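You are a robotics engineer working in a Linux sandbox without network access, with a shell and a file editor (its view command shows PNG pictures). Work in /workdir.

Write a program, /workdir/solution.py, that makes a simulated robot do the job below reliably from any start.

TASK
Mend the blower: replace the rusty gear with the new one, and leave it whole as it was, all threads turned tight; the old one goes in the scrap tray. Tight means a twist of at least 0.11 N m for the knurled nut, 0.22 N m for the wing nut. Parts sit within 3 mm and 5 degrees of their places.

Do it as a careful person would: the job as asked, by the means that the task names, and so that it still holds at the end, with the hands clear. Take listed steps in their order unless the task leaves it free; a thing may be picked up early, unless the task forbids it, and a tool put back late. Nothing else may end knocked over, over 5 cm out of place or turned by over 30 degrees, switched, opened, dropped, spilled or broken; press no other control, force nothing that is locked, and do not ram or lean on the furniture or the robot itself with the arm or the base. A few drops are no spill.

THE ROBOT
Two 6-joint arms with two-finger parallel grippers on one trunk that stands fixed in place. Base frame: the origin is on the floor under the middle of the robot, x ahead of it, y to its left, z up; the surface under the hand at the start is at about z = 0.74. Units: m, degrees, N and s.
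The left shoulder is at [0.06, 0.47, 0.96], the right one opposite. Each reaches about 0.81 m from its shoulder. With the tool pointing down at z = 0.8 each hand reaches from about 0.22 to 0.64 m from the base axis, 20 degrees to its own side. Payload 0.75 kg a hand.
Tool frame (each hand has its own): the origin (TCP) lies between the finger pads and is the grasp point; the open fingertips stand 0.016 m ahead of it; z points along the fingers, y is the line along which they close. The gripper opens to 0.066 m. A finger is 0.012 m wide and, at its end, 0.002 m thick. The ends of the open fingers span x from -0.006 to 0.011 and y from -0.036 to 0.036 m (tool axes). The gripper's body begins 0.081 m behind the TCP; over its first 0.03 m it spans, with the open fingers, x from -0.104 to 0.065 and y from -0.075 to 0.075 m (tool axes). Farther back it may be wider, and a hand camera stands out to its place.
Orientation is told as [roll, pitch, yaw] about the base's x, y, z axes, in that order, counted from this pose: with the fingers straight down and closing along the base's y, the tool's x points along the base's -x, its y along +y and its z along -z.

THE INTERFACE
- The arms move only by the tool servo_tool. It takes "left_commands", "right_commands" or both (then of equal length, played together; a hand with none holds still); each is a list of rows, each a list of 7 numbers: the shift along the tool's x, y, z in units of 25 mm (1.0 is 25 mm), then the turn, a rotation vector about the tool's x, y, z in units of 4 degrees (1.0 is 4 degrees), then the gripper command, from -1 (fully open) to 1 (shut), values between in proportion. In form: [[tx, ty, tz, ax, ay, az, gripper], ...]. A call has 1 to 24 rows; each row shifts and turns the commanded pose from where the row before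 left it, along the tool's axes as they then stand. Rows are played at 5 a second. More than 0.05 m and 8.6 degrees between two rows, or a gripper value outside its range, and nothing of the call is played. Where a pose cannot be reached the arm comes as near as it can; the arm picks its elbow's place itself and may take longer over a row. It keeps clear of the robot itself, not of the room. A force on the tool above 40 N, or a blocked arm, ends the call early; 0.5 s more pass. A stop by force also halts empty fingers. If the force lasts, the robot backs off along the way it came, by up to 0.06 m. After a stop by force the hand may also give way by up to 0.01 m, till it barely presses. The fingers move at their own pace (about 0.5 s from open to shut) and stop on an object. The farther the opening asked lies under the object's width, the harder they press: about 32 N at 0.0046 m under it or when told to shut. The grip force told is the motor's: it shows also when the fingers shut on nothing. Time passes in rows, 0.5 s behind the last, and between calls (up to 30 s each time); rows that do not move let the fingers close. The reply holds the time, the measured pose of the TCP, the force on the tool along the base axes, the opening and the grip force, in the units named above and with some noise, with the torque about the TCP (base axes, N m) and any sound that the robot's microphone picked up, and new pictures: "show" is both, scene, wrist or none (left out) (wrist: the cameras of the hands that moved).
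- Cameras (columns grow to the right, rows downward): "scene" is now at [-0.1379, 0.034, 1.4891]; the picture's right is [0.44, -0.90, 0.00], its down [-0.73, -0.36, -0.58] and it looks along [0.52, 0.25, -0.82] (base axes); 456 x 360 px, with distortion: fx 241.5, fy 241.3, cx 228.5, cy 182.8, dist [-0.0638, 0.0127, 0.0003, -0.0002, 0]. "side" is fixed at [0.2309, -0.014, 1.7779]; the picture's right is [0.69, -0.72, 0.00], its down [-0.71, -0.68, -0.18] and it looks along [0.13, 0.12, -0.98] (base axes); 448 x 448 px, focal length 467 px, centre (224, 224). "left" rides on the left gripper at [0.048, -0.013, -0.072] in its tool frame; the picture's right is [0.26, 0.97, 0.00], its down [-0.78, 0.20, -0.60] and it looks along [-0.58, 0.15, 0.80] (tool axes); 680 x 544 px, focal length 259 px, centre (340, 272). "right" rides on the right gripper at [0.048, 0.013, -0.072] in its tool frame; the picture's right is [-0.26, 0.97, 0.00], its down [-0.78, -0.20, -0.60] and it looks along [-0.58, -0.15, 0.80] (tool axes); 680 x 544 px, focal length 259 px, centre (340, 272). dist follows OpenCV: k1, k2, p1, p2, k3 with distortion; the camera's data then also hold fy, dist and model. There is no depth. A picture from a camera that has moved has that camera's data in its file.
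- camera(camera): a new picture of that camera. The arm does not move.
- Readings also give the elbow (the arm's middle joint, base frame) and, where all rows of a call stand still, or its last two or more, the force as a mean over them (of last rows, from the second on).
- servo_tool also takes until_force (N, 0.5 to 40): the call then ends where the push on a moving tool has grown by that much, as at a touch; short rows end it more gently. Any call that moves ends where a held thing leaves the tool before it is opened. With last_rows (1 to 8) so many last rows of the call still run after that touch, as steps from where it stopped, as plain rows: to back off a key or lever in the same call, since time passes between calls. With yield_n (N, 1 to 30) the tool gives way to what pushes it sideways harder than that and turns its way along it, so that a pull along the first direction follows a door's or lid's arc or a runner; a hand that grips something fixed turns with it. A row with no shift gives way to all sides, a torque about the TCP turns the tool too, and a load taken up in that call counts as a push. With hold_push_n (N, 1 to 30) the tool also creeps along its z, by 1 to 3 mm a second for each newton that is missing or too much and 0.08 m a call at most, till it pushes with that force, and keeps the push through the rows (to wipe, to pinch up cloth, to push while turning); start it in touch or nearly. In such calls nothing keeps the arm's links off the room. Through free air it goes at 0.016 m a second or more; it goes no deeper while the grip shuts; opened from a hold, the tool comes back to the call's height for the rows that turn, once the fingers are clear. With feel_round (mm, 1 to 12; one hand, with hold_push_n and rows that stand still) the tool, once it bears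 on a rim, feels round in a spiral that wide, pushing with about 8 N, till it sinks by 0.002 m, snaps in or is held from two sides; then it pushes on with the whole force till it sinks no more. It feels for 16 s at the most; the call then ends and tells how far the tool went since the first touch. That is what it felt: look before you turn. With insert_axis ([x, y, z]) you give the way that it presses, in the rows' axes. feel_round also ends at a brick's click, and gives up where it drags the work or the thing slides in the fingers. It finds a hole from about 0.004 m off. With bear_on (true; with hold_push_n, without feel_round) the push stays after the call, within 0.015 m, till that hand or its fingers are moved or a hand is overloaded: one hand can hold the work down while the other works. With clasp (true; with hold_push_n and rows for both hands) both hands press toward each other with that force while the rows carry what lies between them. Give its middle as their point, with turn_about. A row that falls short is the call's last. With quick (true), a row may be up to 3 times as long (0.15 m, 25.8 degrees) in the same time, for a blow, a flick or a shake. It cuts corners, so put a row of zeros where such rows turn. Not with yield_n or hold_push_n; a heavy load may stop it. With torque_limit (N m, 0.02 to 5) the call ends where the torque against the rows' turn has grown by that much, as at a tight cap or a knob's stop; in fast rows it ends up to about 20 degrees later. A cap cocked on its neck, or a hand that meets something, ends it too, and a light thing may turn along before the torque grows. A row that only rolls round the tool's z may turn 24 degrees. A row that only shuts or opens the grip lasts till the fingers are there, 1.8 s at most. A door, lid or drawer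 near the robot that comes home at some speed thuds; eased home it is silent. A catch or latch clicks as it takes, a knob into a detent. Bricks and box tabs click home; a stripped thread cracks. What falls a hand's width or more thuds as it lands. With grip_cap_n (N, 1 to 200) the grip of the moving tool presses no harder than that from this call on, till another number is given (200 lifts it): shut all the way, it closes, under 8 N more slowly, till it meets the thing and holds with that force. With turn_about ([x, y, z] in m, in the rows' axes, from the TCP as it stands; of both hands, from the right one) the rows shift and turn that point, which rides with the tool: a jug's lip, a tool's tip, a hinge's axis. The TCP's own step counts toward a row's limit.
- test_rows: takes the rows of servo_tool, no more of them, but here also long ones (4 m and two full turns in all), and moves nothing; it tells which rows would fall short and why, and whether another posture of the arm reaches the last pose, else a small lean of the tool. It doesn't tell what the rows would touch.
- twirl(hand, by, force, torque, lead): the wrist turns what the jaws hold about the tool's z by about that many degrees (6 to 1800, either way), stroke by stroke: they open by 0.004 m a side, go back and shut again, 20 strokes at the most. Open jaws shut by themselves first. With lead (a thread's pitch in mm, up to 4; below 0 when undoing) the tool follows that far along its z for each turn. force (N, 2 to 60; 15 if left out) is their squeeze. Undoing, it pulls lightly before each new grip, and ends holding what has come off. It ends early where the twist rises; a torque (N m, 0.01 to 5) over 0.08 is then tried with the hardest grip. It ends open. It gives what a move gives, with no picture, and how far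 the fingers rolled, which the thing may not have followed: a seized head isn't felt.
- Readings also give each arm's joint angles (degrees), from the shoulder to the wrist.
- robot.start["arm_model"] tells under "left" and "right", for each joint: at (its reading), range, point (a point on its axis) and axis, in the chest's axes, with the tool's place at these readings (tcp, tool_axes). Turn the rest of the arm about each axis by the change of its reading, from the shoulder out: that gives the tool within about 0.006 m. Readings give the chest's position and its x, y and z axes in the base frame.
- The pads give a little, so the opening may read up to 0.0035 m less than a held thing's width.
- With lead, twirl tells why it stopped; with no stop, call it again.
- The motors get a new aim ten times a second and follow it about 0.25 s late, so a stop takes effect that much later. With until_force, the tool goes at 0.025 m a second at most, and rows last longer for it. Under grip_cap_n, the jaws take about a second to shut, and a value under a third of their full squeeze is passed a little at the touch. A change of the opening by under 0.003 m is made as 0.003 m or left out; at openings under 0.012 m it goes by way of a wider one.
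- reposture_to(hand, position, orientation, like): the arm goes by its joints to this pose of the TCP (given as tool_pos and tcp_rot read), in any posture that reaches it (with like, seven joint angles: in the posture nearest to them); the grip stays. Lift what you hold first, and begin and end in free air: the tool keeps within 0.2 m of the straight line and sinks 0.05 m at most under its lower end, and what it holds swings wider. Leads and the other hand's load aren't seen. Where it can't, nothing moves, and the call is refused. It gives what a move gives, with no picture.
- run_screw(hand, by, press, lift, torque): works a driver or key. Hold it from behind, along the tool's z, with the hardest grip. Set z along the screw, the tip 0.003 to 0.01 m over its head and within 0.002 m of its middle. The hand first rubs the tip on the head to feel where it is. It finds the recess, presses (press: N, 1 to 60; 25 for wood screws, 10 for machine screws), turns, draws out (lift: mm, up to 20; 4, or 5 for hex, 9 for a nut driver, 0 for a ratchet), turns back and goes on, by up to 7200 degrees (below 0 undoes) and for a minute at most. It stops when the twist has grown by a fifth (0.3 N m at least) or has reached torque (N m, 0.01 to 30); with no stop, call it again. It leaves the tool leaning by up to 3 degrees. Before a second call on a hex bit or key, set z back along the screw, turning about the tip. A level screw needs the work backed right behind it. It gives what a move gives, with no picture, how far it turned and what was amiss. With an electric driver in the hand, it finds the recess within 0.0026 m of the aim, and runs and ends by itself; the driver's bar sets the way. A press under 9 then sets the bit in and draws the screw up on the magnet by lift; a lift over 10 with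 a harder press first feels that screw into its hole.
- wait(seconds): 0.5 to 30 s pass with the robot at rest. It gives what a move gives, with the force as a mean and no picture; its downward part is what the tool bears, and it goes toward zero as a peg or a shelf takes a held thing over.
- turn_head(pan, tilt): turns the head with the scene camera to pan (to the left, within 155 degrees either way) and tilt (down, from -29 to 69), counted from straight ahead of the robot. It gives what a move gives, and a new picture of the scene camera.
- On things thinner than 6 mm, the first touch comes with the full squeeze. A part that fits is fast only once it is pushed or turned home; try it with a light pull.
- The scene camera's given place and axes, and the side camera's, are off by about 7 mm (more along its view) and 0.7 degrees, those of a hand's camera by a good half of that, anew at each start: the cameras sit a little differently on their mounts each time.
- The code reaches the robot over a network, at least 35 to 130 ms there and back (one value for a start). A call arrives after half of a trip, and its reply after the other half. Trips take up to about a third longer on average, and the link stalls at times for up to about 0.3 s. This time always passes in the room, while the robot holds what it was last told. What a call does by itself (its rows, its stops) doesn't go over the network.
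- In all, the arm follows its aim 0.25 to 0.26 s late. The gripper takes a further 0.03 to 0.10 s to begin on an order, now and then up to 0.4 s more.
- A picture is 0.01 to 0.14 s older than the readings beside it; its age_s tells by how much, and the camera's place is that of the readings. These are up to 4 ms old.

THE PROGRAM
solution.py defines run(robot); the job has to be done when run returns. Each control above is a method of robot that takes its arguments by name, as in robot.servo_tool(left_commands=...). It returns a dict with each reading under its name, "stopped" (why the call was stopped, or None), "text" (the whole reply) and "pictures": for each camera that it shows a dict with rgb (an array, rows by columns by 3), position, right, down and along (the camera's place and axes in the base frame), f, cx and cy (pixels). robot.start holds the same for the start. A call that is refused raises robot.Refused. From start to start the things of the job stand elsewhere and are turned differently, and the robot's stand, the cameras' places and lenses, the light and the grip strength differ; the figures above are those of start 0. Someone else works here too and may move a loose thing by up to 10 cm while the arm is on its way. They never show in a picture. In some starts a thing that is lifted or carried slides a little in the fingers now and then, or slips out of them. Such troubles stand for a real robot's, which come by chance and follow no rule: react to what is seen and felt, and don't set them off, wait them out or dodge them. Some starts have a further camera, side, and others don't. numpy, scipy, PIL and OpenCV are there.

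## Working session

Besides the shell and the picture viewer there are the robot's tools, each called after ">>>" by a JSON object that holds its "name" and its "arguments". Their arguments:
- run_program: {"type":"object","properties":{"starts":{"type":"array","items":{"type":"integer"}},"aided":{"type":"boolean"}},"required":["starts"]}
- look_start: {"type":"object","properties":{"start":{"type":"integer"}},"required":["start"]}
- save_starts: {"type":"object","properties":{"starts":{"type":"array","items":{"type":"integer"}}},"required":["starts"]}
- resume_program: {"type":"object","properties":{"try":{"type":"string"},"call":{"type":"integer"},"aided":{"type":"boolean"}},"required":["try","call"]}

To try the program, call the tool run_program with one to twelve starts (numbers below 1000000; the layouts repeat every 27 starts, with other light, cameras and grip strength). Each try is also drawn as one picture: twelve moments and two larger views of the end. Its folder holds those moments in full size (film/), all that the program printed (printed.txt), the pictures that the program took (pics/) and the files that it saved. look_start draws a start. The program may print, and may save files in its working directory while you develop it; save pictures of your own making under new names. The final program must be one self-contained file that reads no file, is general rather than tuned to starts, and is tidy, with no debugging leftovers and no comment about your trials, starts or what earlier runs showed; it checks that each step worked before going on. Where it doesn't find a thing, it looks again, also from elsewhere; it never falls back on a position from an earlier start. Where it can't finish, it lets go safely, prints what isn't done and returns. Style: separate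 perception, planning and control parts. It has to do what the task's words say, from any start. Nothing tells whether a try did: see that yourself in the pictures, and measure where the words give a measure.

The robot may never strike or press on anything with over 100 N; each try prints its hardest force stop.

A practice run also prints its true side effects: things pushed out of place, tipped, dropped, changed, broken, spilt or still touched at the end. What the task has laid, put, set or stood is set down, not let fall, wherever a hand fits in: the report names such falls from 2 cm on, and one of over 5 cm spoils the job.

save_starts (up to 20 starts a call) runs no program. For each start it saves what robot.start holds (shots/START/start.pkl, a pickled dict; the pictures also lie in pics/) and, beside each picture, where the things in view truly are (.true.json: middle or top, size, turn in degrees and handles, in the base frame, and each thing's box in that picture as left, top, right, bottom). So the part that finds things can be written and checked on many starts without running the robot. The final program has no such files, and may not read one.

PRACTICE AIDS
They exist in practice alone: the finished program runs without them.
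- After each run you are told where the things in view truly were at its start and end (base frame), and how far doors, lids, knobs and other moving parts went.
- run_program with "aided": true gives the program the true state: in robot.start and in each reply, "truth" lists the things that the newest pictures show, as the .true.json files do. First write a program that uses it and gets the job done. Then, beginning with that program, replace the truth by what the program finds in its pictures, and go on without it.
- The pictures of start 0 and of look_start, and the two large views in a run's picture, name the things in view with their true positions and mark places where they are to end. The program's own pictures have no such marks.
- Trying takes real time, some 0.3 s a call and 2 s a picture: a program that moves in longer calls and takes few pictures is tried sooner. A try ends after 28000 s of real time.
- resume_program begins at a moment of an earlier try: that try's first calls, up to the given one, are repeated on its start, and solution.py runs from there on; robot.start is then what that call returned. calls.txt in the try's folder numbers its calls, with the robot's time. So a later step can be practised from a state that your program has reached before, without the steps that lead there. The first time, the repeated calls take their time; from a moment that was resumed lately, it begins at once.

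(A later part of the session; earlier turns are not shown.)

```bash
cd /workdir && cut -c1-200 runs/025_start4/printed.txt | head -42
```

```text
parked wing0 z err -5.0 [-6.1  2.2 12.5]
[([0.413, 0.314, 0.752], 150.0, 0, [0.74, 0.764]), ([0.407, 0.003, 0.846], -86.0, 0, [0.834, 0.858])]
11 True q [ 54.49  48.24  38.44  -5.04  86.88 -34.4 ] lead [ 0.06 -0.61 -0.81  0.06  0.38 -0.44] [-7.6 12.9 -2.3] []
  view 3  sup 0.88 len 529 [-1.76 -1.59 -0.18  0.09 -0.11 -0.04]
2 True q [ 54.57  48.49  37.98  -5.18  87.32 -34.66] lead [-0.02 -0.86 -0.35  0.2  -0.05 -0.18] [-10.9  18.2  -3.9] []
7 True q [ 54.51  53.65  38.96  -5.06  85.58 -34.09] lead [-0.02  0.17 -1.38  0.11  0.48 -0.17] [-0.3  0.9  3.1] []
  view 4  sup 0.91 len 631 [ 0.47  0.18  0.28 -0.   -0.08  0.26]
2 True q [ 54.5   55.21  39.07  -5.05  84.78 -34.01] lead [ 0.02  0.14 -1.49  0.09  0.5  -0.24] [-3.5  4.8  2.9] []
1 True q [ 54.5   56.07  38.95  -5.03  84.52 -34.18] lead [ 0.12 -0.07 -1.37  0.07  0.27 -0.07] [-11.   14.8   0.1] []
1 True q [ 54.48  56.27  38.85  -5.    84.2  -34.17] lead [ 0.16 -0.02 -1.27  0.04  0.27 -0.08] [-7.7 13.5  1.5] []
1 True q [ 54.48  56.55  38.86  -4.98  84.05 -34.16] lead [ 0.19 -0.07 -1.28  0.02  0.33 -0.09] [-7.9 11.7  1.2] []
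n 4 [-0.31 -0.06  0.55  0.26  0.14 -0.23] tilt 2.4
2 True q [ 54.56  57.06  38.05  -5.    84.57 -34.12] lead [ 0.12 -0.59 -0.47  0.05 -0.19 -0.13] [  8.1 -10.8  11.9] []
8 True q [ 54.51  56.93  38.27  -5.21  84.86 144.81] lead [ 0.17 -0.46 -0.69  0.25 -0.48  0.94] [-0.9  3.1 11.8] []
2 True q [ 54.53  57.04  38.22  -4.98  84.2  145.67] lead [ 0.15 -0.56 -0.63  0.02  0.18  0.08] [ 1.  -1.2  3. ] []
7 True q [ 54.51  55.11  37.8   -4.93  86.32 145.65] lead [ 0.02 -3.11 -0.84 -0.04  0.27 -0.01] [ 0.5 -0.9 -6.4] []
8 True q [ 54.53  54.66  36.81  -5.07  86.76 -33.77] lead [-0.01 -2.65  0.14  0.09 -0.16 -0.59] [  9.7 -13.8  -0.2] []
2 True q [ 54.5   54.59  38.31  -5.15  85.96 -34.12] lead [ 0.02 -2.09 -0.11  0.14  0.17 -0.25] [  9.2 -15.1   1.8] []
3 True q [ 54.53  55.72  38.18  -5.1   85.21 -34.32] lead [ 0.12 -0.65  0.01  0.09 -0.11 -0.05] [-0.3  0.4  2.2] []
1 True q [ 54.55  56.75  37.86  -5.14  85.09 -34.27] lead [ 0.13 -1.1   0.33  0.13 -0.23 -0.1 ] [-11.7  17.5  -0.9] []
1 True q [ 54.55  56.82  37.79  -5.11  85.22 -34.28] lead [ 0.14 -0.98  0.4   0.1  -0.47 -0.1 ] [-3.   3.9  2.1] []
1 True q [ 54.59  56.95  37.88  -5.09  85.14 -34.34] lead [ 0.11 -0.95  0.31  0.08 -0.52 -0.04] [-6.7 10.7  1.4] []
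n 4 [ 0.66 -0.27  0.23 -0.22 -0.07  0.05] tilt 1.9
2 True q [ 54.58  56.68  38.46  -5.14  84.57 -34.19] lead [ 0.11 -0.67 -0.26  0.13  0.04 -0.19] [  9.4 -11.8  11. ] []
8 True q [ 54.59  56.69  38.22  -5.31  84.93 144.58] lead [ 0.11 -0.68 -0.03  0.3  -0.32  1.04] [-11.3  16.2   1.3] []
2 True q [ 54.59  56.71  38.36  -5.04  84.81 145.39] lead [ 0.11 -0.7  -0.16  0.02 -0.19  0.24] [-6.5  8.2  1.3] []
7 True q [ 54.66  55.84  35.35  -5.23  88.29 145.34] lead [-0.07 -4.11  1.21  0.2  -1.04  0.02] [ 1.3  0.1 -6.2] []
8 True q [ 54.64  55.12  35.73  -5.17  87.87 -34.05] lead [-0.06 -3.39  0.83  0.14 -0.62 -0.59] [ 3.6 -6.  -2.6] []
1 True q [ 54.64  54.97  36.41  -5.2   87.18 -34.29] lead [-0.12 -3.66  1.68  0.18 -1.2  -0.08] [ 15.1 -18.4   0.6] []
4 True q [ 54.6   56.31  37.86  -5.2   86.69 -34.32] lead [-0.14 -0.58  0.24  0.19 -0.03 -0.05] [ 1.1 -2.5  3.3] []
1 True q [ 54.59  57.17  37.64  -5.17  85.83 -34.27] lead [-0.14 -1.11  0.45  0.16 -0.29 -0.11] [ 3.2 -4.6  2.2] []
n 2 [ 1.57 -1.96  1.83 -0.82 -0.39 -0.  ] tilt 1.2
2 True q [ 54.5   57.3   37.4   -5.26  85.87 -34.36] lead [-0.05 -1.24  0.69  0.25 -0.33 -0.01] [-10.8  16.    0.3] []
8 True q [ 54.66  57.64  36.68  -5.05  85.38 145.  ] lead [-0.21 -1.58  1.42  0.04  0.16  0.63] [ 1.4 -2.6  0.4] []
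2 True q [ 54.68  57.41  37.23  -5.12  85.91 145.5 ] lead [-0.23 -1.35  0.87  0.11 -0.37  0.12] [-2.2  4.3  1.6] []
7 True q [ 54.67  55.84  36.15  -5.13  88.09 145.68] lead [ 0.01 -4.03  0.92  0.01 -0.71 -0.21] [  8.6 -13.1  -2.6] []
8 True q [ 54.67  55.36  36.35  -5.26  87.71 -33.89] lead [ 0.   -3.54  0.72  0.14 -0.33 -0.63] [ 5.2 -6.2 -3.7] []
1 True q [ 54.73  54.46  37.93  -5.31  85.98 -34.29] lead [-0.22 -3.3   0.35  0.3  -0.13 -0.08] [ 14.7 -21.6  -0.3] []
3 True q [ 54.63  55.81  37.76  -5.1   85.54 -34.34] lead [-0.23 -0.76  0.52  0.09 -0.14 -0.03] [ 2.  -2.5  3.3] []
1 True q [ 54.53  56.52  37.67  -5.03  85.7  -34.35] lead [-0.2  -0.88  0.6   0.01 -0.48 -0.03] [-1.8  2.   2.9] []
1 True q [ 54.56  57.11  37.58  -5.09  85.65 -34.3 ] lead [-0.23 -1.22  0.7   0.08 -0.76 -0.08] [-9.9 14.   0.9] []
n 3 [ 0.96 -1.16  1.47 -0.6  -0.34 -0.01] tilt 1.5
```

```bash
cd /workdir; ls; wc -l src/* dev/* tools/*; cat src/00_head.py src/10_shape.py src/15_parts.py
```

```text
dev
out
pics
runs
shots
solution.py
src
start0
tools
   93 src/00_head.py
  116 src/10_shape.py
   98 src/15_parts.py
  220 src/20_percept.py
  128 src/30_kin.py
   89 src/35_world.py
  120 src/50_control.py
   50 dev/base.py
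   28 dev/e1.py
   18 dev/e2.py
   30 dev/e3.py
   34 dev/e4.py
   23 dev/e5.py
   23 dev/e6.py
   19 dev/e7.py
   33 dev/geo.py
   30 dev/kin.py
  106 dev/x0.py
   16 dev/x1.py
   26 dev/x2.py
   17 dev/x2b.py
   19 dev/x3.py
   19 tools/draw.py
    7 tools/ex.py
   36 tools/fing.py
   35 tools/geofit.py
   17 tools/lay.py
    6 tools/ld.py
    2 tools/mk.sh
   17 tools/mont.py
   14 tools/ortho.py
   15 tools/plot.py
   82 tools/sfm.py
   26 tools/show.py
   13 tools/summ.py
   19 tools/zoom.py
 1644 total
"""Mend the forge blower: strip it down, swap the rusty gear for the new one and build it up again.

Lengths are in millimetres and angles in degrees; a pose is a 4 x 4 matrix.
The parts of this file: geometry, shapes, perception, planning, control, and the job itself.
"""
import math
from collections import namedtuple

import cv2
import numpy as np
from scipy.ndimage import distance_transform_edt
from scipy.spatial import ConvexHull
from scipy.spatial.transform import Rotation


# ======================================================================================
# Geometry
# ======================================================================================

UP = np.array([0.0, 0.0, 1.0])
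TOOL_DOWN = np.diag([-1.0, 1.0, -1.0])


def pose(position=(0, 0, 0), rotation=None):
    out = np.eye(4)
    out[:3, 3] = position
    if rotation is not None:
        out[:3, :3] = rotation
    return out


def turn(vector):
    return Rotation.from_rotvec(np.asarray(vector, float), degrees=True).as_matrix()


def turn_vector(rotation):
    return Rotation.from_matrix(rotation[:3, :3]).as_rotvec(degrees=True)


def upright(x, y, z, yaw=0.0):
    return pose((x, y, z), turn((0, 0, yaw)))


def inverse(frame):
    return pose(-frame[:3, :3].T @ frame[:3, 3], frame[:3, :3].T)


def apply(frame, points):
    return np.asarray(points, float) @ frame[:3, :3].T + frame[:3, 3]


def nudged(frame, step):
    """The frame shifted by step[:3] and turned about its own origin by step[3:], in its parent's axes."""
    return pose(frame[:3, 3] + step[:3], turn(step[3:]) @ frame[:3, :3])


def difference(frame, reference):
    """The step that nudges the reference into the frame."""
    return np.r_[frame[:3, 3] - reference[:3, 3], turn_vector(frame[:3, :3] @ reference[:3, :3].T)]


def yaw_of(frame):
    return math.degrees(math.atan2(frame[1, 0] - frame[0, 1], frame[0, 0] + frame[1, 1]))


def tilt_of(frame):
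    return math.degrees(math.acos(np.clip(frame[2, 2], -1, 1)))


def wrap(angle, period=360.0):
    return (angle + period / 2) % period - period / 2


def unit(vectors):
    vectors = np.asarray(vectors, float)
    return vectors / np.maximum(np.linalg.norm(vectors, axis=-1, keepdims=True), 1e-12)


def norm(vector):
    return float(np.linalg.norm(vector))


def ring(radius, count, centre=(0, 0), start=0.0):
    angles = np.radians(start + np.arange(count) * 360.0 / count)
    return np.c_[np.cos(angles), np.sin(angles)] * radius + centre


def rectangle(x0, x1, y0, y1):
    return np.array([[x0, y0], [x1, y0], [x1, y1], [x0, y1]], float)


def at_height(outline, z):
    return np.c_[outline, np.full(len(outline), float(z))]


# ======================================================================================
# Shapes
# ======================================================================================

# How each material looks beside the wooden table top: the shift of its hue, as log(red / green) and
# log(blue / green), how far that may stray, and its least and greatest relative brightness.
TABLE_HUE = (0.15, -0.29)
MATERIALS = {
    'table': (0.0, 0.0, 0.08, 0.3, 1.6), 'green': (-0.39, 0.13, 0.12, 0.15, 1.4),
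    'label': (0.03, -0.34, 0.13, 0.4, 1.8), 'bolt': (-0.10, 0.21, 0.13, 0.15, 2.0),
    'steel': (-0.14, 0.26, 0.10, 0.15, 2.5), 'iron': (-0.15, 0.29, 0.10, 0.05, 1.0),
    'brass': (0.05, -0.46, 0.17, 0.2, 2.0), 'rust': (0.13, 0.08, 0.12, 0.15, 1.2),
    'handle': (0.27, -0.2, 0.15, 0.2, 1.8), 'red': (0.75, 0.3, 0.25, 0.2, 1.6),
    'paper': (-0.11, 0.18, 0.07, 1.3, 4.0), 'finger': (-0.15, 0.26, 0.12, 0.01, 0.45),
    'hole': (0.0, 0.0, 9.0, 0.01, 9.0), 'unknown': (0.0, 0.0, 9.0, 0.01, 9.0),
}
MATERIAL = {name: index for index, name in enumerate(MATERIALS)}
LOOKS = np.array(list(MATERIALS.values()))


class Shape:
    """A rigid body: convex solids, which hide things, and the edges that show in a picture."""

    def __init__(self):
        self.solids, self.cones = [], []
        self.corners, self.points, self.steps = np.zeros((3, 0, 3))

    def solid(self, corners, material):
        corners = np.asarray(corners, float)
        planes = np.unique(ConvexHull(corners).equations.round(6), axis=0)
        centre = corners.mean(axis=0)
        radius = np.linalg.norm(corners - centre, axis=1).max()
        self.solids.append((planes, MATERIAL[material], centre, radius))
        if material != 'unknown':
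            self.corners = np.vstack([self.corners, corners])

    def line(self, start, end, spacing=1.2):
        start, end = np.asarray(start, float), np.asarray(end, float)
        count = max(1, int(norm(end - start) / spacing + 0.37))
        step = (end - start) / count
        self.points = np.vstack([self.points, start + np.outer(np.arange(count) + 0.5, step)])
        self.steps = np.vstack([self.steps, np.tile(step, (count, 1))])

    def loop(self, corners, spacing=1.2):
        for start, end in zip(corners, np.roll(corners, -1, axis=0)):
            self.line(start, end, spacing)

    def circle(self, radius, z, centre=(0, 0)):
        count = 180 if radius > 40 else 72 if radius > 7 else 24
        self.points = np.vstack([self.points, at_height(ring(radius, count, centre), z)])
        self.steps = np.vstack([self.steps, at_height(ring(radius * 2 * math.pi / count, count, start=90), 0)])

    def prism(self, outline, z0, z1, material, edges=True, spacing=1.2):
        low, high = at_height(outline, z0), at_height(outline, z1)
        self.solid(np.vstack([low, high]), material)
        if edges:
            self.loop(high, spacing)
        if edges and z1 - z0 > 1:
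            self.loop(low, spacing)
            for start, end in zip(low, high):
                self.line(start, end, spacing)

    def lathe(self, profile, material, centre=(0, 0), edges=True):
        """A body of revolution about a vertical axis; the profile lists (radius, z) from the bottom up."""
        for (r0, z0), (r1, z1) in zip(profile, profile[1:]):
            if z1 > z0:
                sides = 48 if r0 > 40 else 24 if r0 > 7 else 12
                self.solid(np.vstack([at_height(ring(r0, sides, centre), z0),
                                      at_height(ring(r1, sides, centre), z1)]), material)
                if edges:
                    self.cones.append((*centre, r0, z0, r1, z1))
        for radius, z in profile if edges else ():
            self.circle(radius, z, centre)

    def hole(self, radius, z, centre=(0, 0)):
        self.prism(ring(radius, 16, centre), z - 0.1, z + 0.05, 'hole', edges=False)
        self.circle(radius, z, centre)

    def edges(self, eye):
        """Points on the edges and the steps along them, with the outlines of the cones as seen from the eye."""
        points, steps = [self.points], [self.steps]
        for x, y, r0, z0, r1, z1 in self.cones:
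            radius = r0 + (r1 - r0) * (eye[2] - z0) / (z1 - z0)
            spread = math.acos(np.clip(radius / max(math.hypot(eye[0] - x, eye[1] - y), 1e-6), -1, 1))
            count = max(1, int((z1 - z0) / 1.2 + 0.37))
            for side in (-spread, spread):
                angle = math.atan2(eye[1] - y, eye[0] - x) + side
                out = np.array([math.cos(angle), math.sin(angle)])
                step = np.r_[out * (r1 - r0), z1 - z0] / count
                points.append(np.r_[out * r0 + (x, y), z0] + np.outer(np.arange(count) + 0.5, step))
                steps.append(np.tile(step * (0.05 < spread < math.pi - 0.05), (count, 1)))
        return np.vstack(points), np.vstack(steps)


def cast(bodies, eye, directions):
    """Follows rays into (shape, pose) bodies; gives the distance, material and normal of each first hit."""
    distance = np.full(len(directions), np.inf)
    material = np.full(len(directions), MATERIAL['table'])
    normal = np.tile(UP, (len(directions), 1))
    for shape, frame in bodies:
        origin, rays = apply(inverse(frame), eye), directions @ frame[:3, :3]
        for planes, kind, centre, radius in shape.solids:
            offset = centre - origin
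            near = np.flatnonzero(offset @ offset - (rays @ offset) ** 2 < radius ** 2)
            if not len(near):
                continue
            slope = rays[near] @ planes[:, :3].T
            crossing = -(planes[:, :3] @ origin + planes[:, 3]) / np.where(np.abs(slope) < 1e-9, 1e-9, slope)
            entries = np.where(slope <= -1e-9, crossing, -np.inf)
            enter, leave = entries.max(axis=1), np.where(slope > -1e-9, crossing, np.inf).min(axis=1)
            hit = (enter < leave) & (enter > 0) & (enter < distance[near])
            distance[near[hit]], material[near[hit]] = enter[hit], kind
            normal[near[hit]] = planes[entries[hit].argmax(axis=1), :3] @ frame[:3, :3].T
    return distance, material, normal


TABLE_TOP = 740.0
POST_X, GEAR_X, FAN_X, STUD_XS = -40.0, 0.5, 39.5, (-86.0, 70.0)


def finger_outline(opening, length=1.0):
    """The tapering ends of both fingers in the tool's frame; length is the share of the taper to model."""
    shape = Shape()
    for side in (-1, 1):
        mirror, apart = np.array([1, side, 1]), np.array([0, opening / 2, 0])
        tip = (at_height(rectangle(-2.0, 7.9, 0.0, 1.9), FINGERTIP) + apart) * mirror
        root = (np.array([[-19.7, 4.8, -35], [18.4, 5.9, -35], [18.4, 23.4, -35], [-19.7, 23.4, -35]]) + apart) * mirror
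        root = tip + (root - tip) * length
        rest = [(x, y, z) for x, z in ((24, -38), (24, -64), (-30, -64), (-21, -38)) for y in (5, 28)]
        shape.solid(np.vstack([tip, root]), 'finger')
        shape.solid(np.vstack([root, (rest + apart) * mirror]), 'unknown')
        shape.loop(tip, 1.0)
        for start, end in zip(tip[::2], root[::2]):
            shape.line(start, start + 0.8 * (end - start), 1.0)
    return shape


def finger_screen(side):
    """What one finger hides, with a small margin, from its inner face outward."""
    shape, mirror = Shape(), np.array([1, side, 1])
    waist = [(-21, 4.3, -35), (19, 5.2, -35), (19.5, 24.5, -35), (-21, 24.5, -35)]
    root = [(x, y, z) for x, z in ((24, -45), (24, -56), (19.5, -62), (19.5, -80), (-30, -60), (-30, -80))
            for y in (5.5, 27)]
    shape.solid(np.vstack([at_height(rectangle(-2.4, 8.3, -0.2, 2.2), FINGERTIP + 0.3), waist]) * mirror, 'unknown')
    shape.solid(np.vstack([waist, root]) * mirror, 'unknown')
    return shape


def housing_shape():
    shape = Shape()
    shape.lathe([(97, 0), (101, 4), (101, 22), (106, 22), (106, 28), (101, 28), (101, 46), (97, 50)], 'green')
    for centre in ring(88, 8, start=22):
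        shape.prism(ring(4.6, 6, centre, 30), 50, 53, 'bolt')
    shape.prism(rectangle(-35, 35, -72, -48), 50, 50.3, 'label')
    shape.solid([(x, 60 + y, 26 + z) for x in (40, 146) for y, z in ring(25, 12)], 'green')
    for x in STUD_XS:
        shape.lathe([(8, 50), (8, 86)], 'iron', (x, 0))
        shape.lathe([(3.2, 86), (3.2, 102)], 'steel', (x, 0), False)
    shape.lathe([(5, 50), (5, 140)], 'steel', (POST_X, 0), False)
    for x in (GEAR_X, FAN_X):
        shape.lathe([(3, 50), (3, 93)], 'steel', (x, 0), False)
    shape.lathe([(14, 52), (14, 62)], 'unknown', (FAN_X, 0), False)
    return shape


def gear_shape(material):
    shape = Shape()
    shape.lathe([(25, 0), (25, 8), (13, 8), (13, 18), (7, 18), (7, 33)], material)
    return shape


def wheel_shape():
    shape = Shape()
    shape.lathe([(28, 0), (28, 8), (12, 8), (12, 56)], 'iron')
    shape.prism(rectangle(-8, 8, -8, 8), 56, 68, 'iron')
    return shape


def bridge_shape():
    shape = Shape()
    shape.prism(rectangle(-92, 92, -19, 19), 0, 8, 'green')
    for x in (GEAR_X, FAN_X):
        shape.hole(4.6, 8, (x + 8, 0))
    return shape


def wing_nut_shape():
    shape = Shape()
    shape.lathe([(9.4, 0), (7.8, 11.2)], 'steel')
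    shape.hole(4.3, 11.2)
    for side in (-1, 1):
        shape.solid([(side * x, y, z) for x, z in ((8, 1), (8, 12), (14, 24), (22, 24), (22, 14)) for y in (-1.8, 1.8)], 'steel')
    return shape


def crank_shape():
    shape = Shape()
    shape.prism(rectangle(-16, 16, -16, 16), 0, 13, 'iron')
    shape.prism(rectangle(16, 88, -9, 9), 0, 12, 'iron')
    shape.lathe([(11, 12), (12, 58)], 'handle', (78, 0))
    return shape


def knurled_nut_shape():
    shape = Shape()
    shape.lathe([(10.5, 0), (10.5, 4), (15, 4), (15, 14), (13, 17)], 'brass')
    return shape


FINGERTIP, FULL_OPENING = 16.0, 66.0
FINGER_SCREENS = {side: finger_screen(side) for side in (-1, 1)}
HOUSING = housing_shape()
```

```bash
cd /workdir; cat src/20_percept.py src/30_kin.py
```

```text
# ======================================================================================
# Perception
# ======================================================================================

def tones_of(colours):
    """The two hue figures and the log brightness of colours."""
    logs = np.log(np.asarray(colours, np.float32) + 6.0)
    brightness = np.log(np.mean(colours, axis=-1) + 1.0)
    return np.stack([logs[..., 0] - logs[..., 1], logs[..., 2] - logs[..., 1], brightness], axis=-1)


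def table_tones(rgb):
    """How the table top looks in this picture; all other colours are judged against it."""
    tones = tones_of(cv2.blur(rgb, (5, 5))[::5, ::5]).reshape(-1, 3)
    tones, middle = tones[tones[:, 2] > math.log(35)], np.r_[TABLE_HUE, math.log(100)]
    for radius in (0.14, 0.11, 0.08, 0.06, 0.05):
        near = np.linalg.norm(tones[:, :2] - middle[:2], axis=1) < radius
        if near.sum() > 60:
            middle = np.median(tones[near], axis=0)
    return middle


class Picture:
    """A picture with its lens; points are given in the camera's frame (right, down, along)."""

    def __init__(self, data):
        self.rgb = np.asarray(data['rgb'])[..., :3].astype(np.float32)
        self.focal = np.array([data['f'], data.get('fy', data['f'])], float)
        self.centre = np.array([data['cx'], data['cy']], float) - 0.5
        self.radial = np.asarray(data.get('dist', np.zeros(5)), float)[:2]
        axes = Rotation.from_matrix(np.array([data['right'], data['down'], data['along']], float).T)
        self.told = pose(np.asarray(data['position'], float) * 1000, axes.as_matrix())
        self.table, self.maps = table_tones(self.rgb), {}

    def project(self, points):
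        flat = points[..., :2] / np.maximum(points[..., 2:], 1e-3)
        if self.radial.any():
            square = np.minimum((flat ** 2).sum(axis=-1, keepdims=True), 2.5)
            flat = flat * (1 + self.radial[0] * square + self.radial[1] * square ** 2)
        return flat * self.focal + self.centre

    def rays(self, pixels):
        seen = flat = (np.asarray(pixels, float) - self.centre) / self.focal
        for _ in range(6 if self.radial.any() else 0):
            square = (flat ** 2).sum(axis=-1, keepdims=True)
            flat = seen / (1 + self.radial[0] * square + self.radial[1] * square ** 2)
        return unit(np.concatenate([flat, np.ones_like(flat[..., :1])], axis=-1))

    def inside(self, pixels, margin=0):
        height, width = self.rgb.shape[:2]
        return ((pixels >= margin) & (pixels <= np.array([width, height]) - 1 - margin)).all(axis=-1)

    def sample(self, pixels, image=None):
        """Values of the image at a two-dimensional array of pixels."""
        pixels = pixels.astype(np.float32)
        return cv2.remap(self.rgb if image is None else image, pixels[..., 0], pixels[..., 1],
                         cv2.INTER_LINEAR, borderMode=cv2.BORDER_REPLICATE)

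    def likeness(self, colours, material):
        """From 0 to 1: how well colours suit a material."""
        look, tones = LOOKS[material], tones_of(colours) - self.table
        stray = ((tones[..., :2] - look[..., :2]) ** 2).sum(axis=-1) / look[..., 2] ** 2
        excess = tones[..., 2] - np.clip(tones[..., 2], np.log(look[..., 3]), np.log(look[..., 4]))
        return np.exp(-0.5 * (stray + (excess / 0.2) ** 2))

    def shows(self, material, points, beyond=0.0):
        """The likeness to a material at the places where points appear; beyond, outside the picture."""
        if material not in self.maps:
            self.maps[material] = self.likeness(cv2.GaussianBlur(self.rgb, (0, 0), 0.8), material)
        pixels = self.project(points)
        inside = self.inside(pixels) & (points[..., 2] > 5)
        column, row = np.moveaxis((pixels * inside[..., None]).round().astype(int), -1, 0)
        return np.where(inside, self.maps[material][row, column], beyond)


EDGE_VARIANCE = 6.0
Edges = namedtuple('Edges', 'index points pixels normals weights sides')
Fit = namedtuple('Fit', 'pose information support length')


def visible_edges(picture, shape, frame, others):
    """The edges of a shape that should show clearly, with the materials to both sides of each."""
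    eye = np.zeros(3)
    points, steps = shape.edges(inverse(frame)[:3, 3])
    ahead = apply(frame, points)
    pixels = picture.project(ahead)
    along = picture.project(apply(frame, points + steps / 2)) - picture.project(apply(frame, points - steps / 2))
    length = np.linalg.norm(along, axis=1)
    index = np.flatnonzero((ahead[:, 2] > 10) & picture.inside(pixels, 4) & (length > 0.15))
    bodies = [(shape, frame)] + list(others)
    distance = cast(bodies, eye, unit(ahead[index]))[0]
    index = index[distance > np.linalg.norm(ahead[index], axis=1) - 0.6]
    normals = unit(along[index])[:, ::-1] * (1, -1)
    across = pixels[index, None] + normals[:, None] * np.array([-3.0, -1.0, 1.0, 3.0])[:, None]
    _, material, facing = cast(bodies, eye, picture.rays(across.reshape(-1, 2)))
    material, facing = material.reshape(-1, 4), facing.reshape(-1, 4, 3)
    change = np.where(material[:, 1:] != material[:, :-1], 1.0,
                      0.4 * ((facing[:, 1:] * facing[:, :-1]).sum(axis=2) < 0.8))
    weights = change[:, 1] * (1 - 0.7 * change[:, 0]) * (1 - 0.7 * change[:, 2]) * np.minimum(length[index], 4)
    weights[(material == MATERIAL['unknown']).any(axis=1)] = 0
    keep = weights > 0
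    index = index[keep]
    return Edges(index, points[index], pixels[index], normals[keep], weights[keep], material[keep, 1:3])


def find_edges(picture, edges, pixels, span):
    """Searches across each edge for the colour step that suits it; gives its offset and a confidence."""
    reach = int(2 * span) + 6
    offsets = np.arange(-reach, reach + 1) * 0.5
    line = pixels[:, None] + edges.normals[:, None] * offsets[:, None]
    aside = (edges.normals[:, ::-1] * (0.8, -0.8))[:, None]
    profile = (picture.sample(line - aside) + picture.sample(line) + picture.sample(line + aside)) / 3
    slope = cv2.filter2D(profile, -1, np.array([[-0.5, -1, -0.9, 0, 0.9, 1, 0.5]], np.float32) / 4.4)
    strength = np.linalg.norm(slope, axis=2)
    middle, before, after = strength[:, 5:-5], strength[:, 4:-6], strength[:, 6:-4]
    low, high = profile[:, 1:-9], profile[:, 9:-1]
    suits = (picture.likeness(low, edges.sides[:, :1]) + 0.1) * (picture.likeness(high, edges.sides[:, 1:]) + 0.1)
    contrast = middle / (4 + 0.06 * (low + high).mean(axis=2))
    score = ((middle >= before) & (middle > after)) * suits * contrast ** 2 / (0.3 + contrast ** 2)
    best = (score * np.sqrt(contrast) * np.exp(-0.7 * (offsets[5:-5] / span) ** 2)).argmax(axis=1)
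    pick = np.arange(len(best)), best
    bend = np.minimum(before[pick] + after[pick] - 2 * middle[pick], -1e-6)
    fine = np.clip(0.5 * (before[pick] - after[pick]) / bend, -0.5, 0.5)
    return offsets[5:-5][best] + 0.5 * fine, np.minimum(score[pick], 1.0)


def edge_slopes(picture, edges, frame):
    """How far each edge moves across itself in the picture for each component of a nudge."""
    ahead = apply(frame, edges.points)
    flat = edges.normals * picture.focal
    shift = np.c_[flat, -(flat * ahead[:, :2]).sum(axis=1) / ahead[:, 2]] / ahead[:, 2:]
    return np.c_[shift, np.radians(np.cross(ahead - frame[:3, 3], shift))]


def fit_shape(picture, shape, frame, prior, others=(), riders=(), spans=(6, 4, 2.5, 2), centre=None):
    """Moves a shape (its pose in the camera's frame) until its edges lie on those of the picture.

    prior is the 6 x 6 information on a nudge away from centre. others hide it, as do riders, which move with it.
    """
    centre = frame if centre is None else centre
    information, support, length, edges, seen_at = np.zeros((6, 6)), 0.0, 0.0, None, None
    for span in spans:
        if edges is None or np.abs(picture.project(apply(frame, edges.points)) - edges.pixels).max() > 1.5:
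            edges = visible_edges(picture, shape, frame, list(others) + [(s, frame @ f) for s, f in riders])
        if len(edges.index) < 8:
            return Fit(frame, np.zeros((6, 6)), 0.0, 0.0)
        seen_at = picture.project(apply(frame, edges.points))
        offsets, confidence = find_edges(picture, edges, seen_at, span)
        for scale in np.array([0.6, 0.4, 0.3, 0.22, 0.22]) * span:
            miss = offsets - ((picture.project(apply(frame, edges.points)) - seen_at) * edges.normals).sum(axis=1)
            weights = edges.weights * confidence / (1 + (miss / scale) ** 2) ** 2 / EDGE_VARIANCE
            slopes = edge_slopes(picture, edges, frame)
            information = slopes.T @ (slopes * weights[:, None])
            pull = slopes.T @ (weights * miss) - prior @ difference(frame, centre)
            frame = nudged(frame, np.linalg.solve(information + prior * (1 + scale ** 2), pull))
        length = float((edges.weights * (confidence > 0.15) * (np.abs(miss) < 0.9)).sum())
        support = length / edges.weights.sum()
    return Fit(frame, information, support, length)


def spread(shift, angle, axes=np.eye(3)):
    """The information of independent errors along and about the given axes."""
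    sigma = np.r_[np.broadcast_to(shift, 3), np.broadcast_to(angle, 3)]
    both = np.kron(np.eye(2), axes[:3, :3])
    return both @ np.diag(sigma ** -2.0) @ both.T


def stencil(picture, bodies, others, cells=40):
    """Points on the bodies and just round them, each with a material and a weight for or against it."""
    corners = np.vstack([apply(frame, shape.corners) for shape, frame in bodies])
    pixels = picture.project(corners[corners[:, 2] > 5]) if (corners[:, 2] > 5).any() else np.zeros((1, 2))
    low, high = np.clip(pixels.min(axis=0), -400, 1000), np.clip(pixels.max(axis=0), -400, 1000)
    step = max(math.sqrt(np.prod(high - low)) / cells, 0.7)
    grid = np.stack(np.meshgrid(*[np.arange(a - 3 * step, b + 3 * step, step) for a, b in zip(low, high)]), axis=-1)
    rays = picture.rays(grid.reshape(-1, 2))
    distance, material, _ = cast(bodies, np.zeros(3), rays)
    own = np.isfinite(distance)
    if not own.any():
        return np.zeros((0, 3)), np.zeros(0, int), np.zeros(0)
    gap, nearest = distance_transform_edt(~own.reshape(grid.shape[:2]), return_indices=True)
    nearest = np.ravel_multi_index(nearest, grid.shape[:2]).ravel()
    distance, material = distance[nearest], material[nearest]
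    cover, covering, _ = cast(others, np.zeros(3), rays)
    keep = (gap.ravel() < 3.1) & (cover > distance) & (LOOKS[material, 2] < 1) & (own | (covering != material))
    weights = np.zeros(len(rays))
    for kind in np.unique(material[keep & own]):
        group = keep & own & (material == kind)
        weights[group] = group.sum() ** -0.5
    weights /= max(weights.sum(), 1e-9)
    weights[keep & ~own] = -0.8 / max((keep & ~own).sum(), 1)
    return rays[keep] * distance[keep, None], material[keep], weights[keep]


def best_match(picture, bodies, others, frames, shifts, cells=40):
    """Tries the bodies (placed in each frame) at all shifts; gives the best score, up to 1, and its frame."""
    def scores(points, material, weights, offsets):
        return sum(picture.shows(kind, points[material == kind] + offsets[:, None], 0.15) @ weights[material == kind]
                   for kind in np.unique(material))

    best = (-1.0, frames[0])
    for frame in frames:
        sample = stencil(picture, [(shape, frame @ place) for shape, place in bodies], others, cells)
        if len(sample[0]) < 20:
            continue
        tried = shifts
        if len(shifts) > 300:
            some = np.arange(0, len(sample[0]), 7)
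            tried = shifts[np.argsort(-scores(*(column[some] for column in sample), shifts))[:150]]
        values = scores(*sample, tried)
        if values.max() > best[0]:
            best = (float(values.max()), pose(frame[:3, 3] + tried[values.argmax()], frame[:3, :3]))
    return best


def lattice(reach, step):
    """Points at regular steps within the given reach along each axis."""
    axes = [np.arange(-(extent // step), extent // step + 1) * step for extent in reach]
    return np.stack(np.meshgrid(*axes), axis=-1).reshape(-1, len(reach))


class Chain:
    """An arm's six joints as the robot's model tells them."""

    JOINTS = [0, 1, 3, 4, 5, 6]

    def __init__(self, start, side):
        model, chest = start['arm_model'][side], np.asarray(start['chest position'], float)
        self.zero = np.array(model['at'], float)[self.JOINTS]
        self.limits = np.array(model['range'], float)[self.JOINTS]
        self.points = (np.array(model['point'], float)[self.JOINTS] + chest) * 1000
        self.axes = unit(np.array(model['axis'], float)[self.JOINTS])
        self.crosses = np.array([np.cross(np.eye(3), axis) for axis in self.axes])
        self.tool = pose((np.asarray(model['tcp']) + chest) * 1000,
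                         Rotation.from_matrix(np.array(model['tool_axes']).T).as_matrix())
        self.shoulder, self.roll_sign = self.points[1], np.sign(self.axes[5] @ self.tool[:3, 2])
        self.wrist = apply(inverse(self.tool), self.points[4])
        self.span = norm(self.points[2] - self.shoulder) + norm(self.points[4] - self.points[2])

    def motion(self, joints):
        """The tool's pose, and the nudge that a degree of each joint gives it."""
        frame, axes, points = np.eye(4), [], []
        for axis, point, cross, angle in zip(self.axes, self.points, self.crosses, np.radians(joints - self.zero)):
            axes.append(frame[:3, :3] @ axis)
            points.append(apply(frame, point))
            rotation = np.eye(3) + math.sin(angle) * cross + (1 - math.cos(angle)) * cross @ cross
            frame = frame @ pose(point - rotation @ point, rotation)
        frame = frame @ self.tool
        return frame, np.vstack([np.radians(np.cross(axes, frame[:3, 3] - points)).T, np.transpose(axes)])

    def forward(self, joints):
        return self.motion(joints)[0]

    def solve(self, target, seed):
        joints = np.array(seed, float)
        for _ in range(40):
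            frame, slopes = self.motion(joints)
            step = np.linalg.solve(slopes.T @ slopes + 1e-4 * np.eye(6), slopes.T @ difference(target, frame))
            joints += step * min(1.0, 15 / max(np.abs(step).max(), 1e-9))
            if np.abs(step).max() < 1e-3:
                break
        return joints

    def stretch(self, tool):
        """The distance from the shoulder to the wrist."""
        return norm(apply(tool, self.wrist) - self.shoulder)

    def leaned(self, tool, stretch):
        """The pose, leaned about the tool's origin as little as keeps the wrist within that distance."""
        axis = unit(np.cross(tool[:3, 3] - self.shoulder, UP))
        for angle in np.arange(0, 50, 0.1):
            if self.stretch(leaning := nudged(tool, np.r_[0, 0, 0, axis * angle])) <= stretch:
                break
        return leaning


class Calibration:
    """Learns from sightings of the housing where an arm's tool and camera truly are (a Kalman filter)."""

    OFFSET, SAG, LOCAL, MOUNT, HOUSING = slice(0, 6), slice(6, 8), slice(8, 14), slice(14, 20), slice(20, 26)
    LOCAL_SPREAD = np.array([0.1, 0.12, 0.15, 0.25, 0.25, 0.25])

    def __init__(self, chain, mount, housing):
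        self.chain, self.told_mount, self.first_housing = chain, mount, housing
        self.state, self.last_joints = np.zeros(26), None
        self.covariance = np.diag(np.r_[1.5, 1.5, 1.5, 4, 3, 3, 0.7, 0.7, self.LOCAL_SPREAD,
                                        4, 4, 4, 0.4, 0.4, 0.4, 30, 30, 1, 0.02, 0.02, 8] ** 2)

    @property
    def mount(self):
        return nudged(self.told_mount, self.state[self.MOUNT])

    @property
    def housing(self):
        return nudged(self.first_housing, self.state[self.HOUSING])

    def offsets(self, joints, state=None):
        state = self.state if state is None else state
        upper, fore = math.sin(math.radians(joints[1] + 11)), math.cos(math.radians(joints[1] + joints[2] - 90))
        offsets = state[self.OFFSET] + state[self.LOCAL]
        offsets[1:3] += state[self.SAG] * (0.6 * upper + 0.5 * fore - 0.7, fore - 1.0)
        return offsets

    def tool(self, joints, state=None):
        return self.chain.forward(joints + self.offsets(joints, state))

    def joints_for(self, tool, seed):
        true_joints = self.chain.solve(tool, seed + self.offsets(seed))
        return true_joints - self.offsets(true_joints - self.offsets(seed))

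    def housing_in_camera(self, joints, state):
        camera = self.tool(joints, state) @ nudged(self.told_mount, state[self.MOUNT])
        return inverse(camera) @ nudged(self.first_housing, state[self.HOUSING])

    def slopes(self, predict, state):
        here = predict(state)
        return here, np.array([difference(predict(state + step), here) for step in np.eye(26) * 0.01]).T * 100

    def expect_housing(self, joints):
        """Where the housing should appear from these joint readings, and the covariance of that."""
        if self.last_joints is not None:
            kept = np.ones(26)
            kept[self.LOCAL] = math.exp(-norm((joints - self.last_joints) / (25, 25, 40, 30, 30, 120)) - 0.03)
            self.state *= kept
            self.covariance *= np.outer(kept, kept)
            self.covariance[self.LOCAL, self.LOCAL] += np.diag(self.LOCAL_SPREAD ** 2 * (1 - kept[self.LOCAL] ** 2))
        self.last_joints = joints
        expected, slopes = self.slopes(lambda state: self.housing_in_camera(joints, state), self.state)
        return expected, slopes @ self.covariance @ slopes.T

    def update(self, predict, fit):
        state, prior = self.state, np.linalg.inv(self.covariance)
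        for _ in range(3):
            expected, slopes = self.slopes(predict, state)
            information = prior + slopes.T @ fit.information @ slopes
            pull = slopes.T @ fit.information @ difference(fit.pose, expected) - prior @ (state - self.state)
            state = state + np.linalg.solve(information, pull)
        self.state, self.covariance = state, np.linalg.inv(information)

    def saw_housing(self, joints, fit):
        self.update(lambda state: self.housing_in_camera(joints, state), fit)

    def saw_fingers(self, fit):
        self.update(lambda state: inverse(nudged(self.told_mount, state[self.MOUNT])), fit)

    def doubt_housing(self, shift, angle):
        self.covariance[self.HOUSING, self.HOUSING] += np.diag([shift, shift, 0, 0, 0, angle]) ** 2
```

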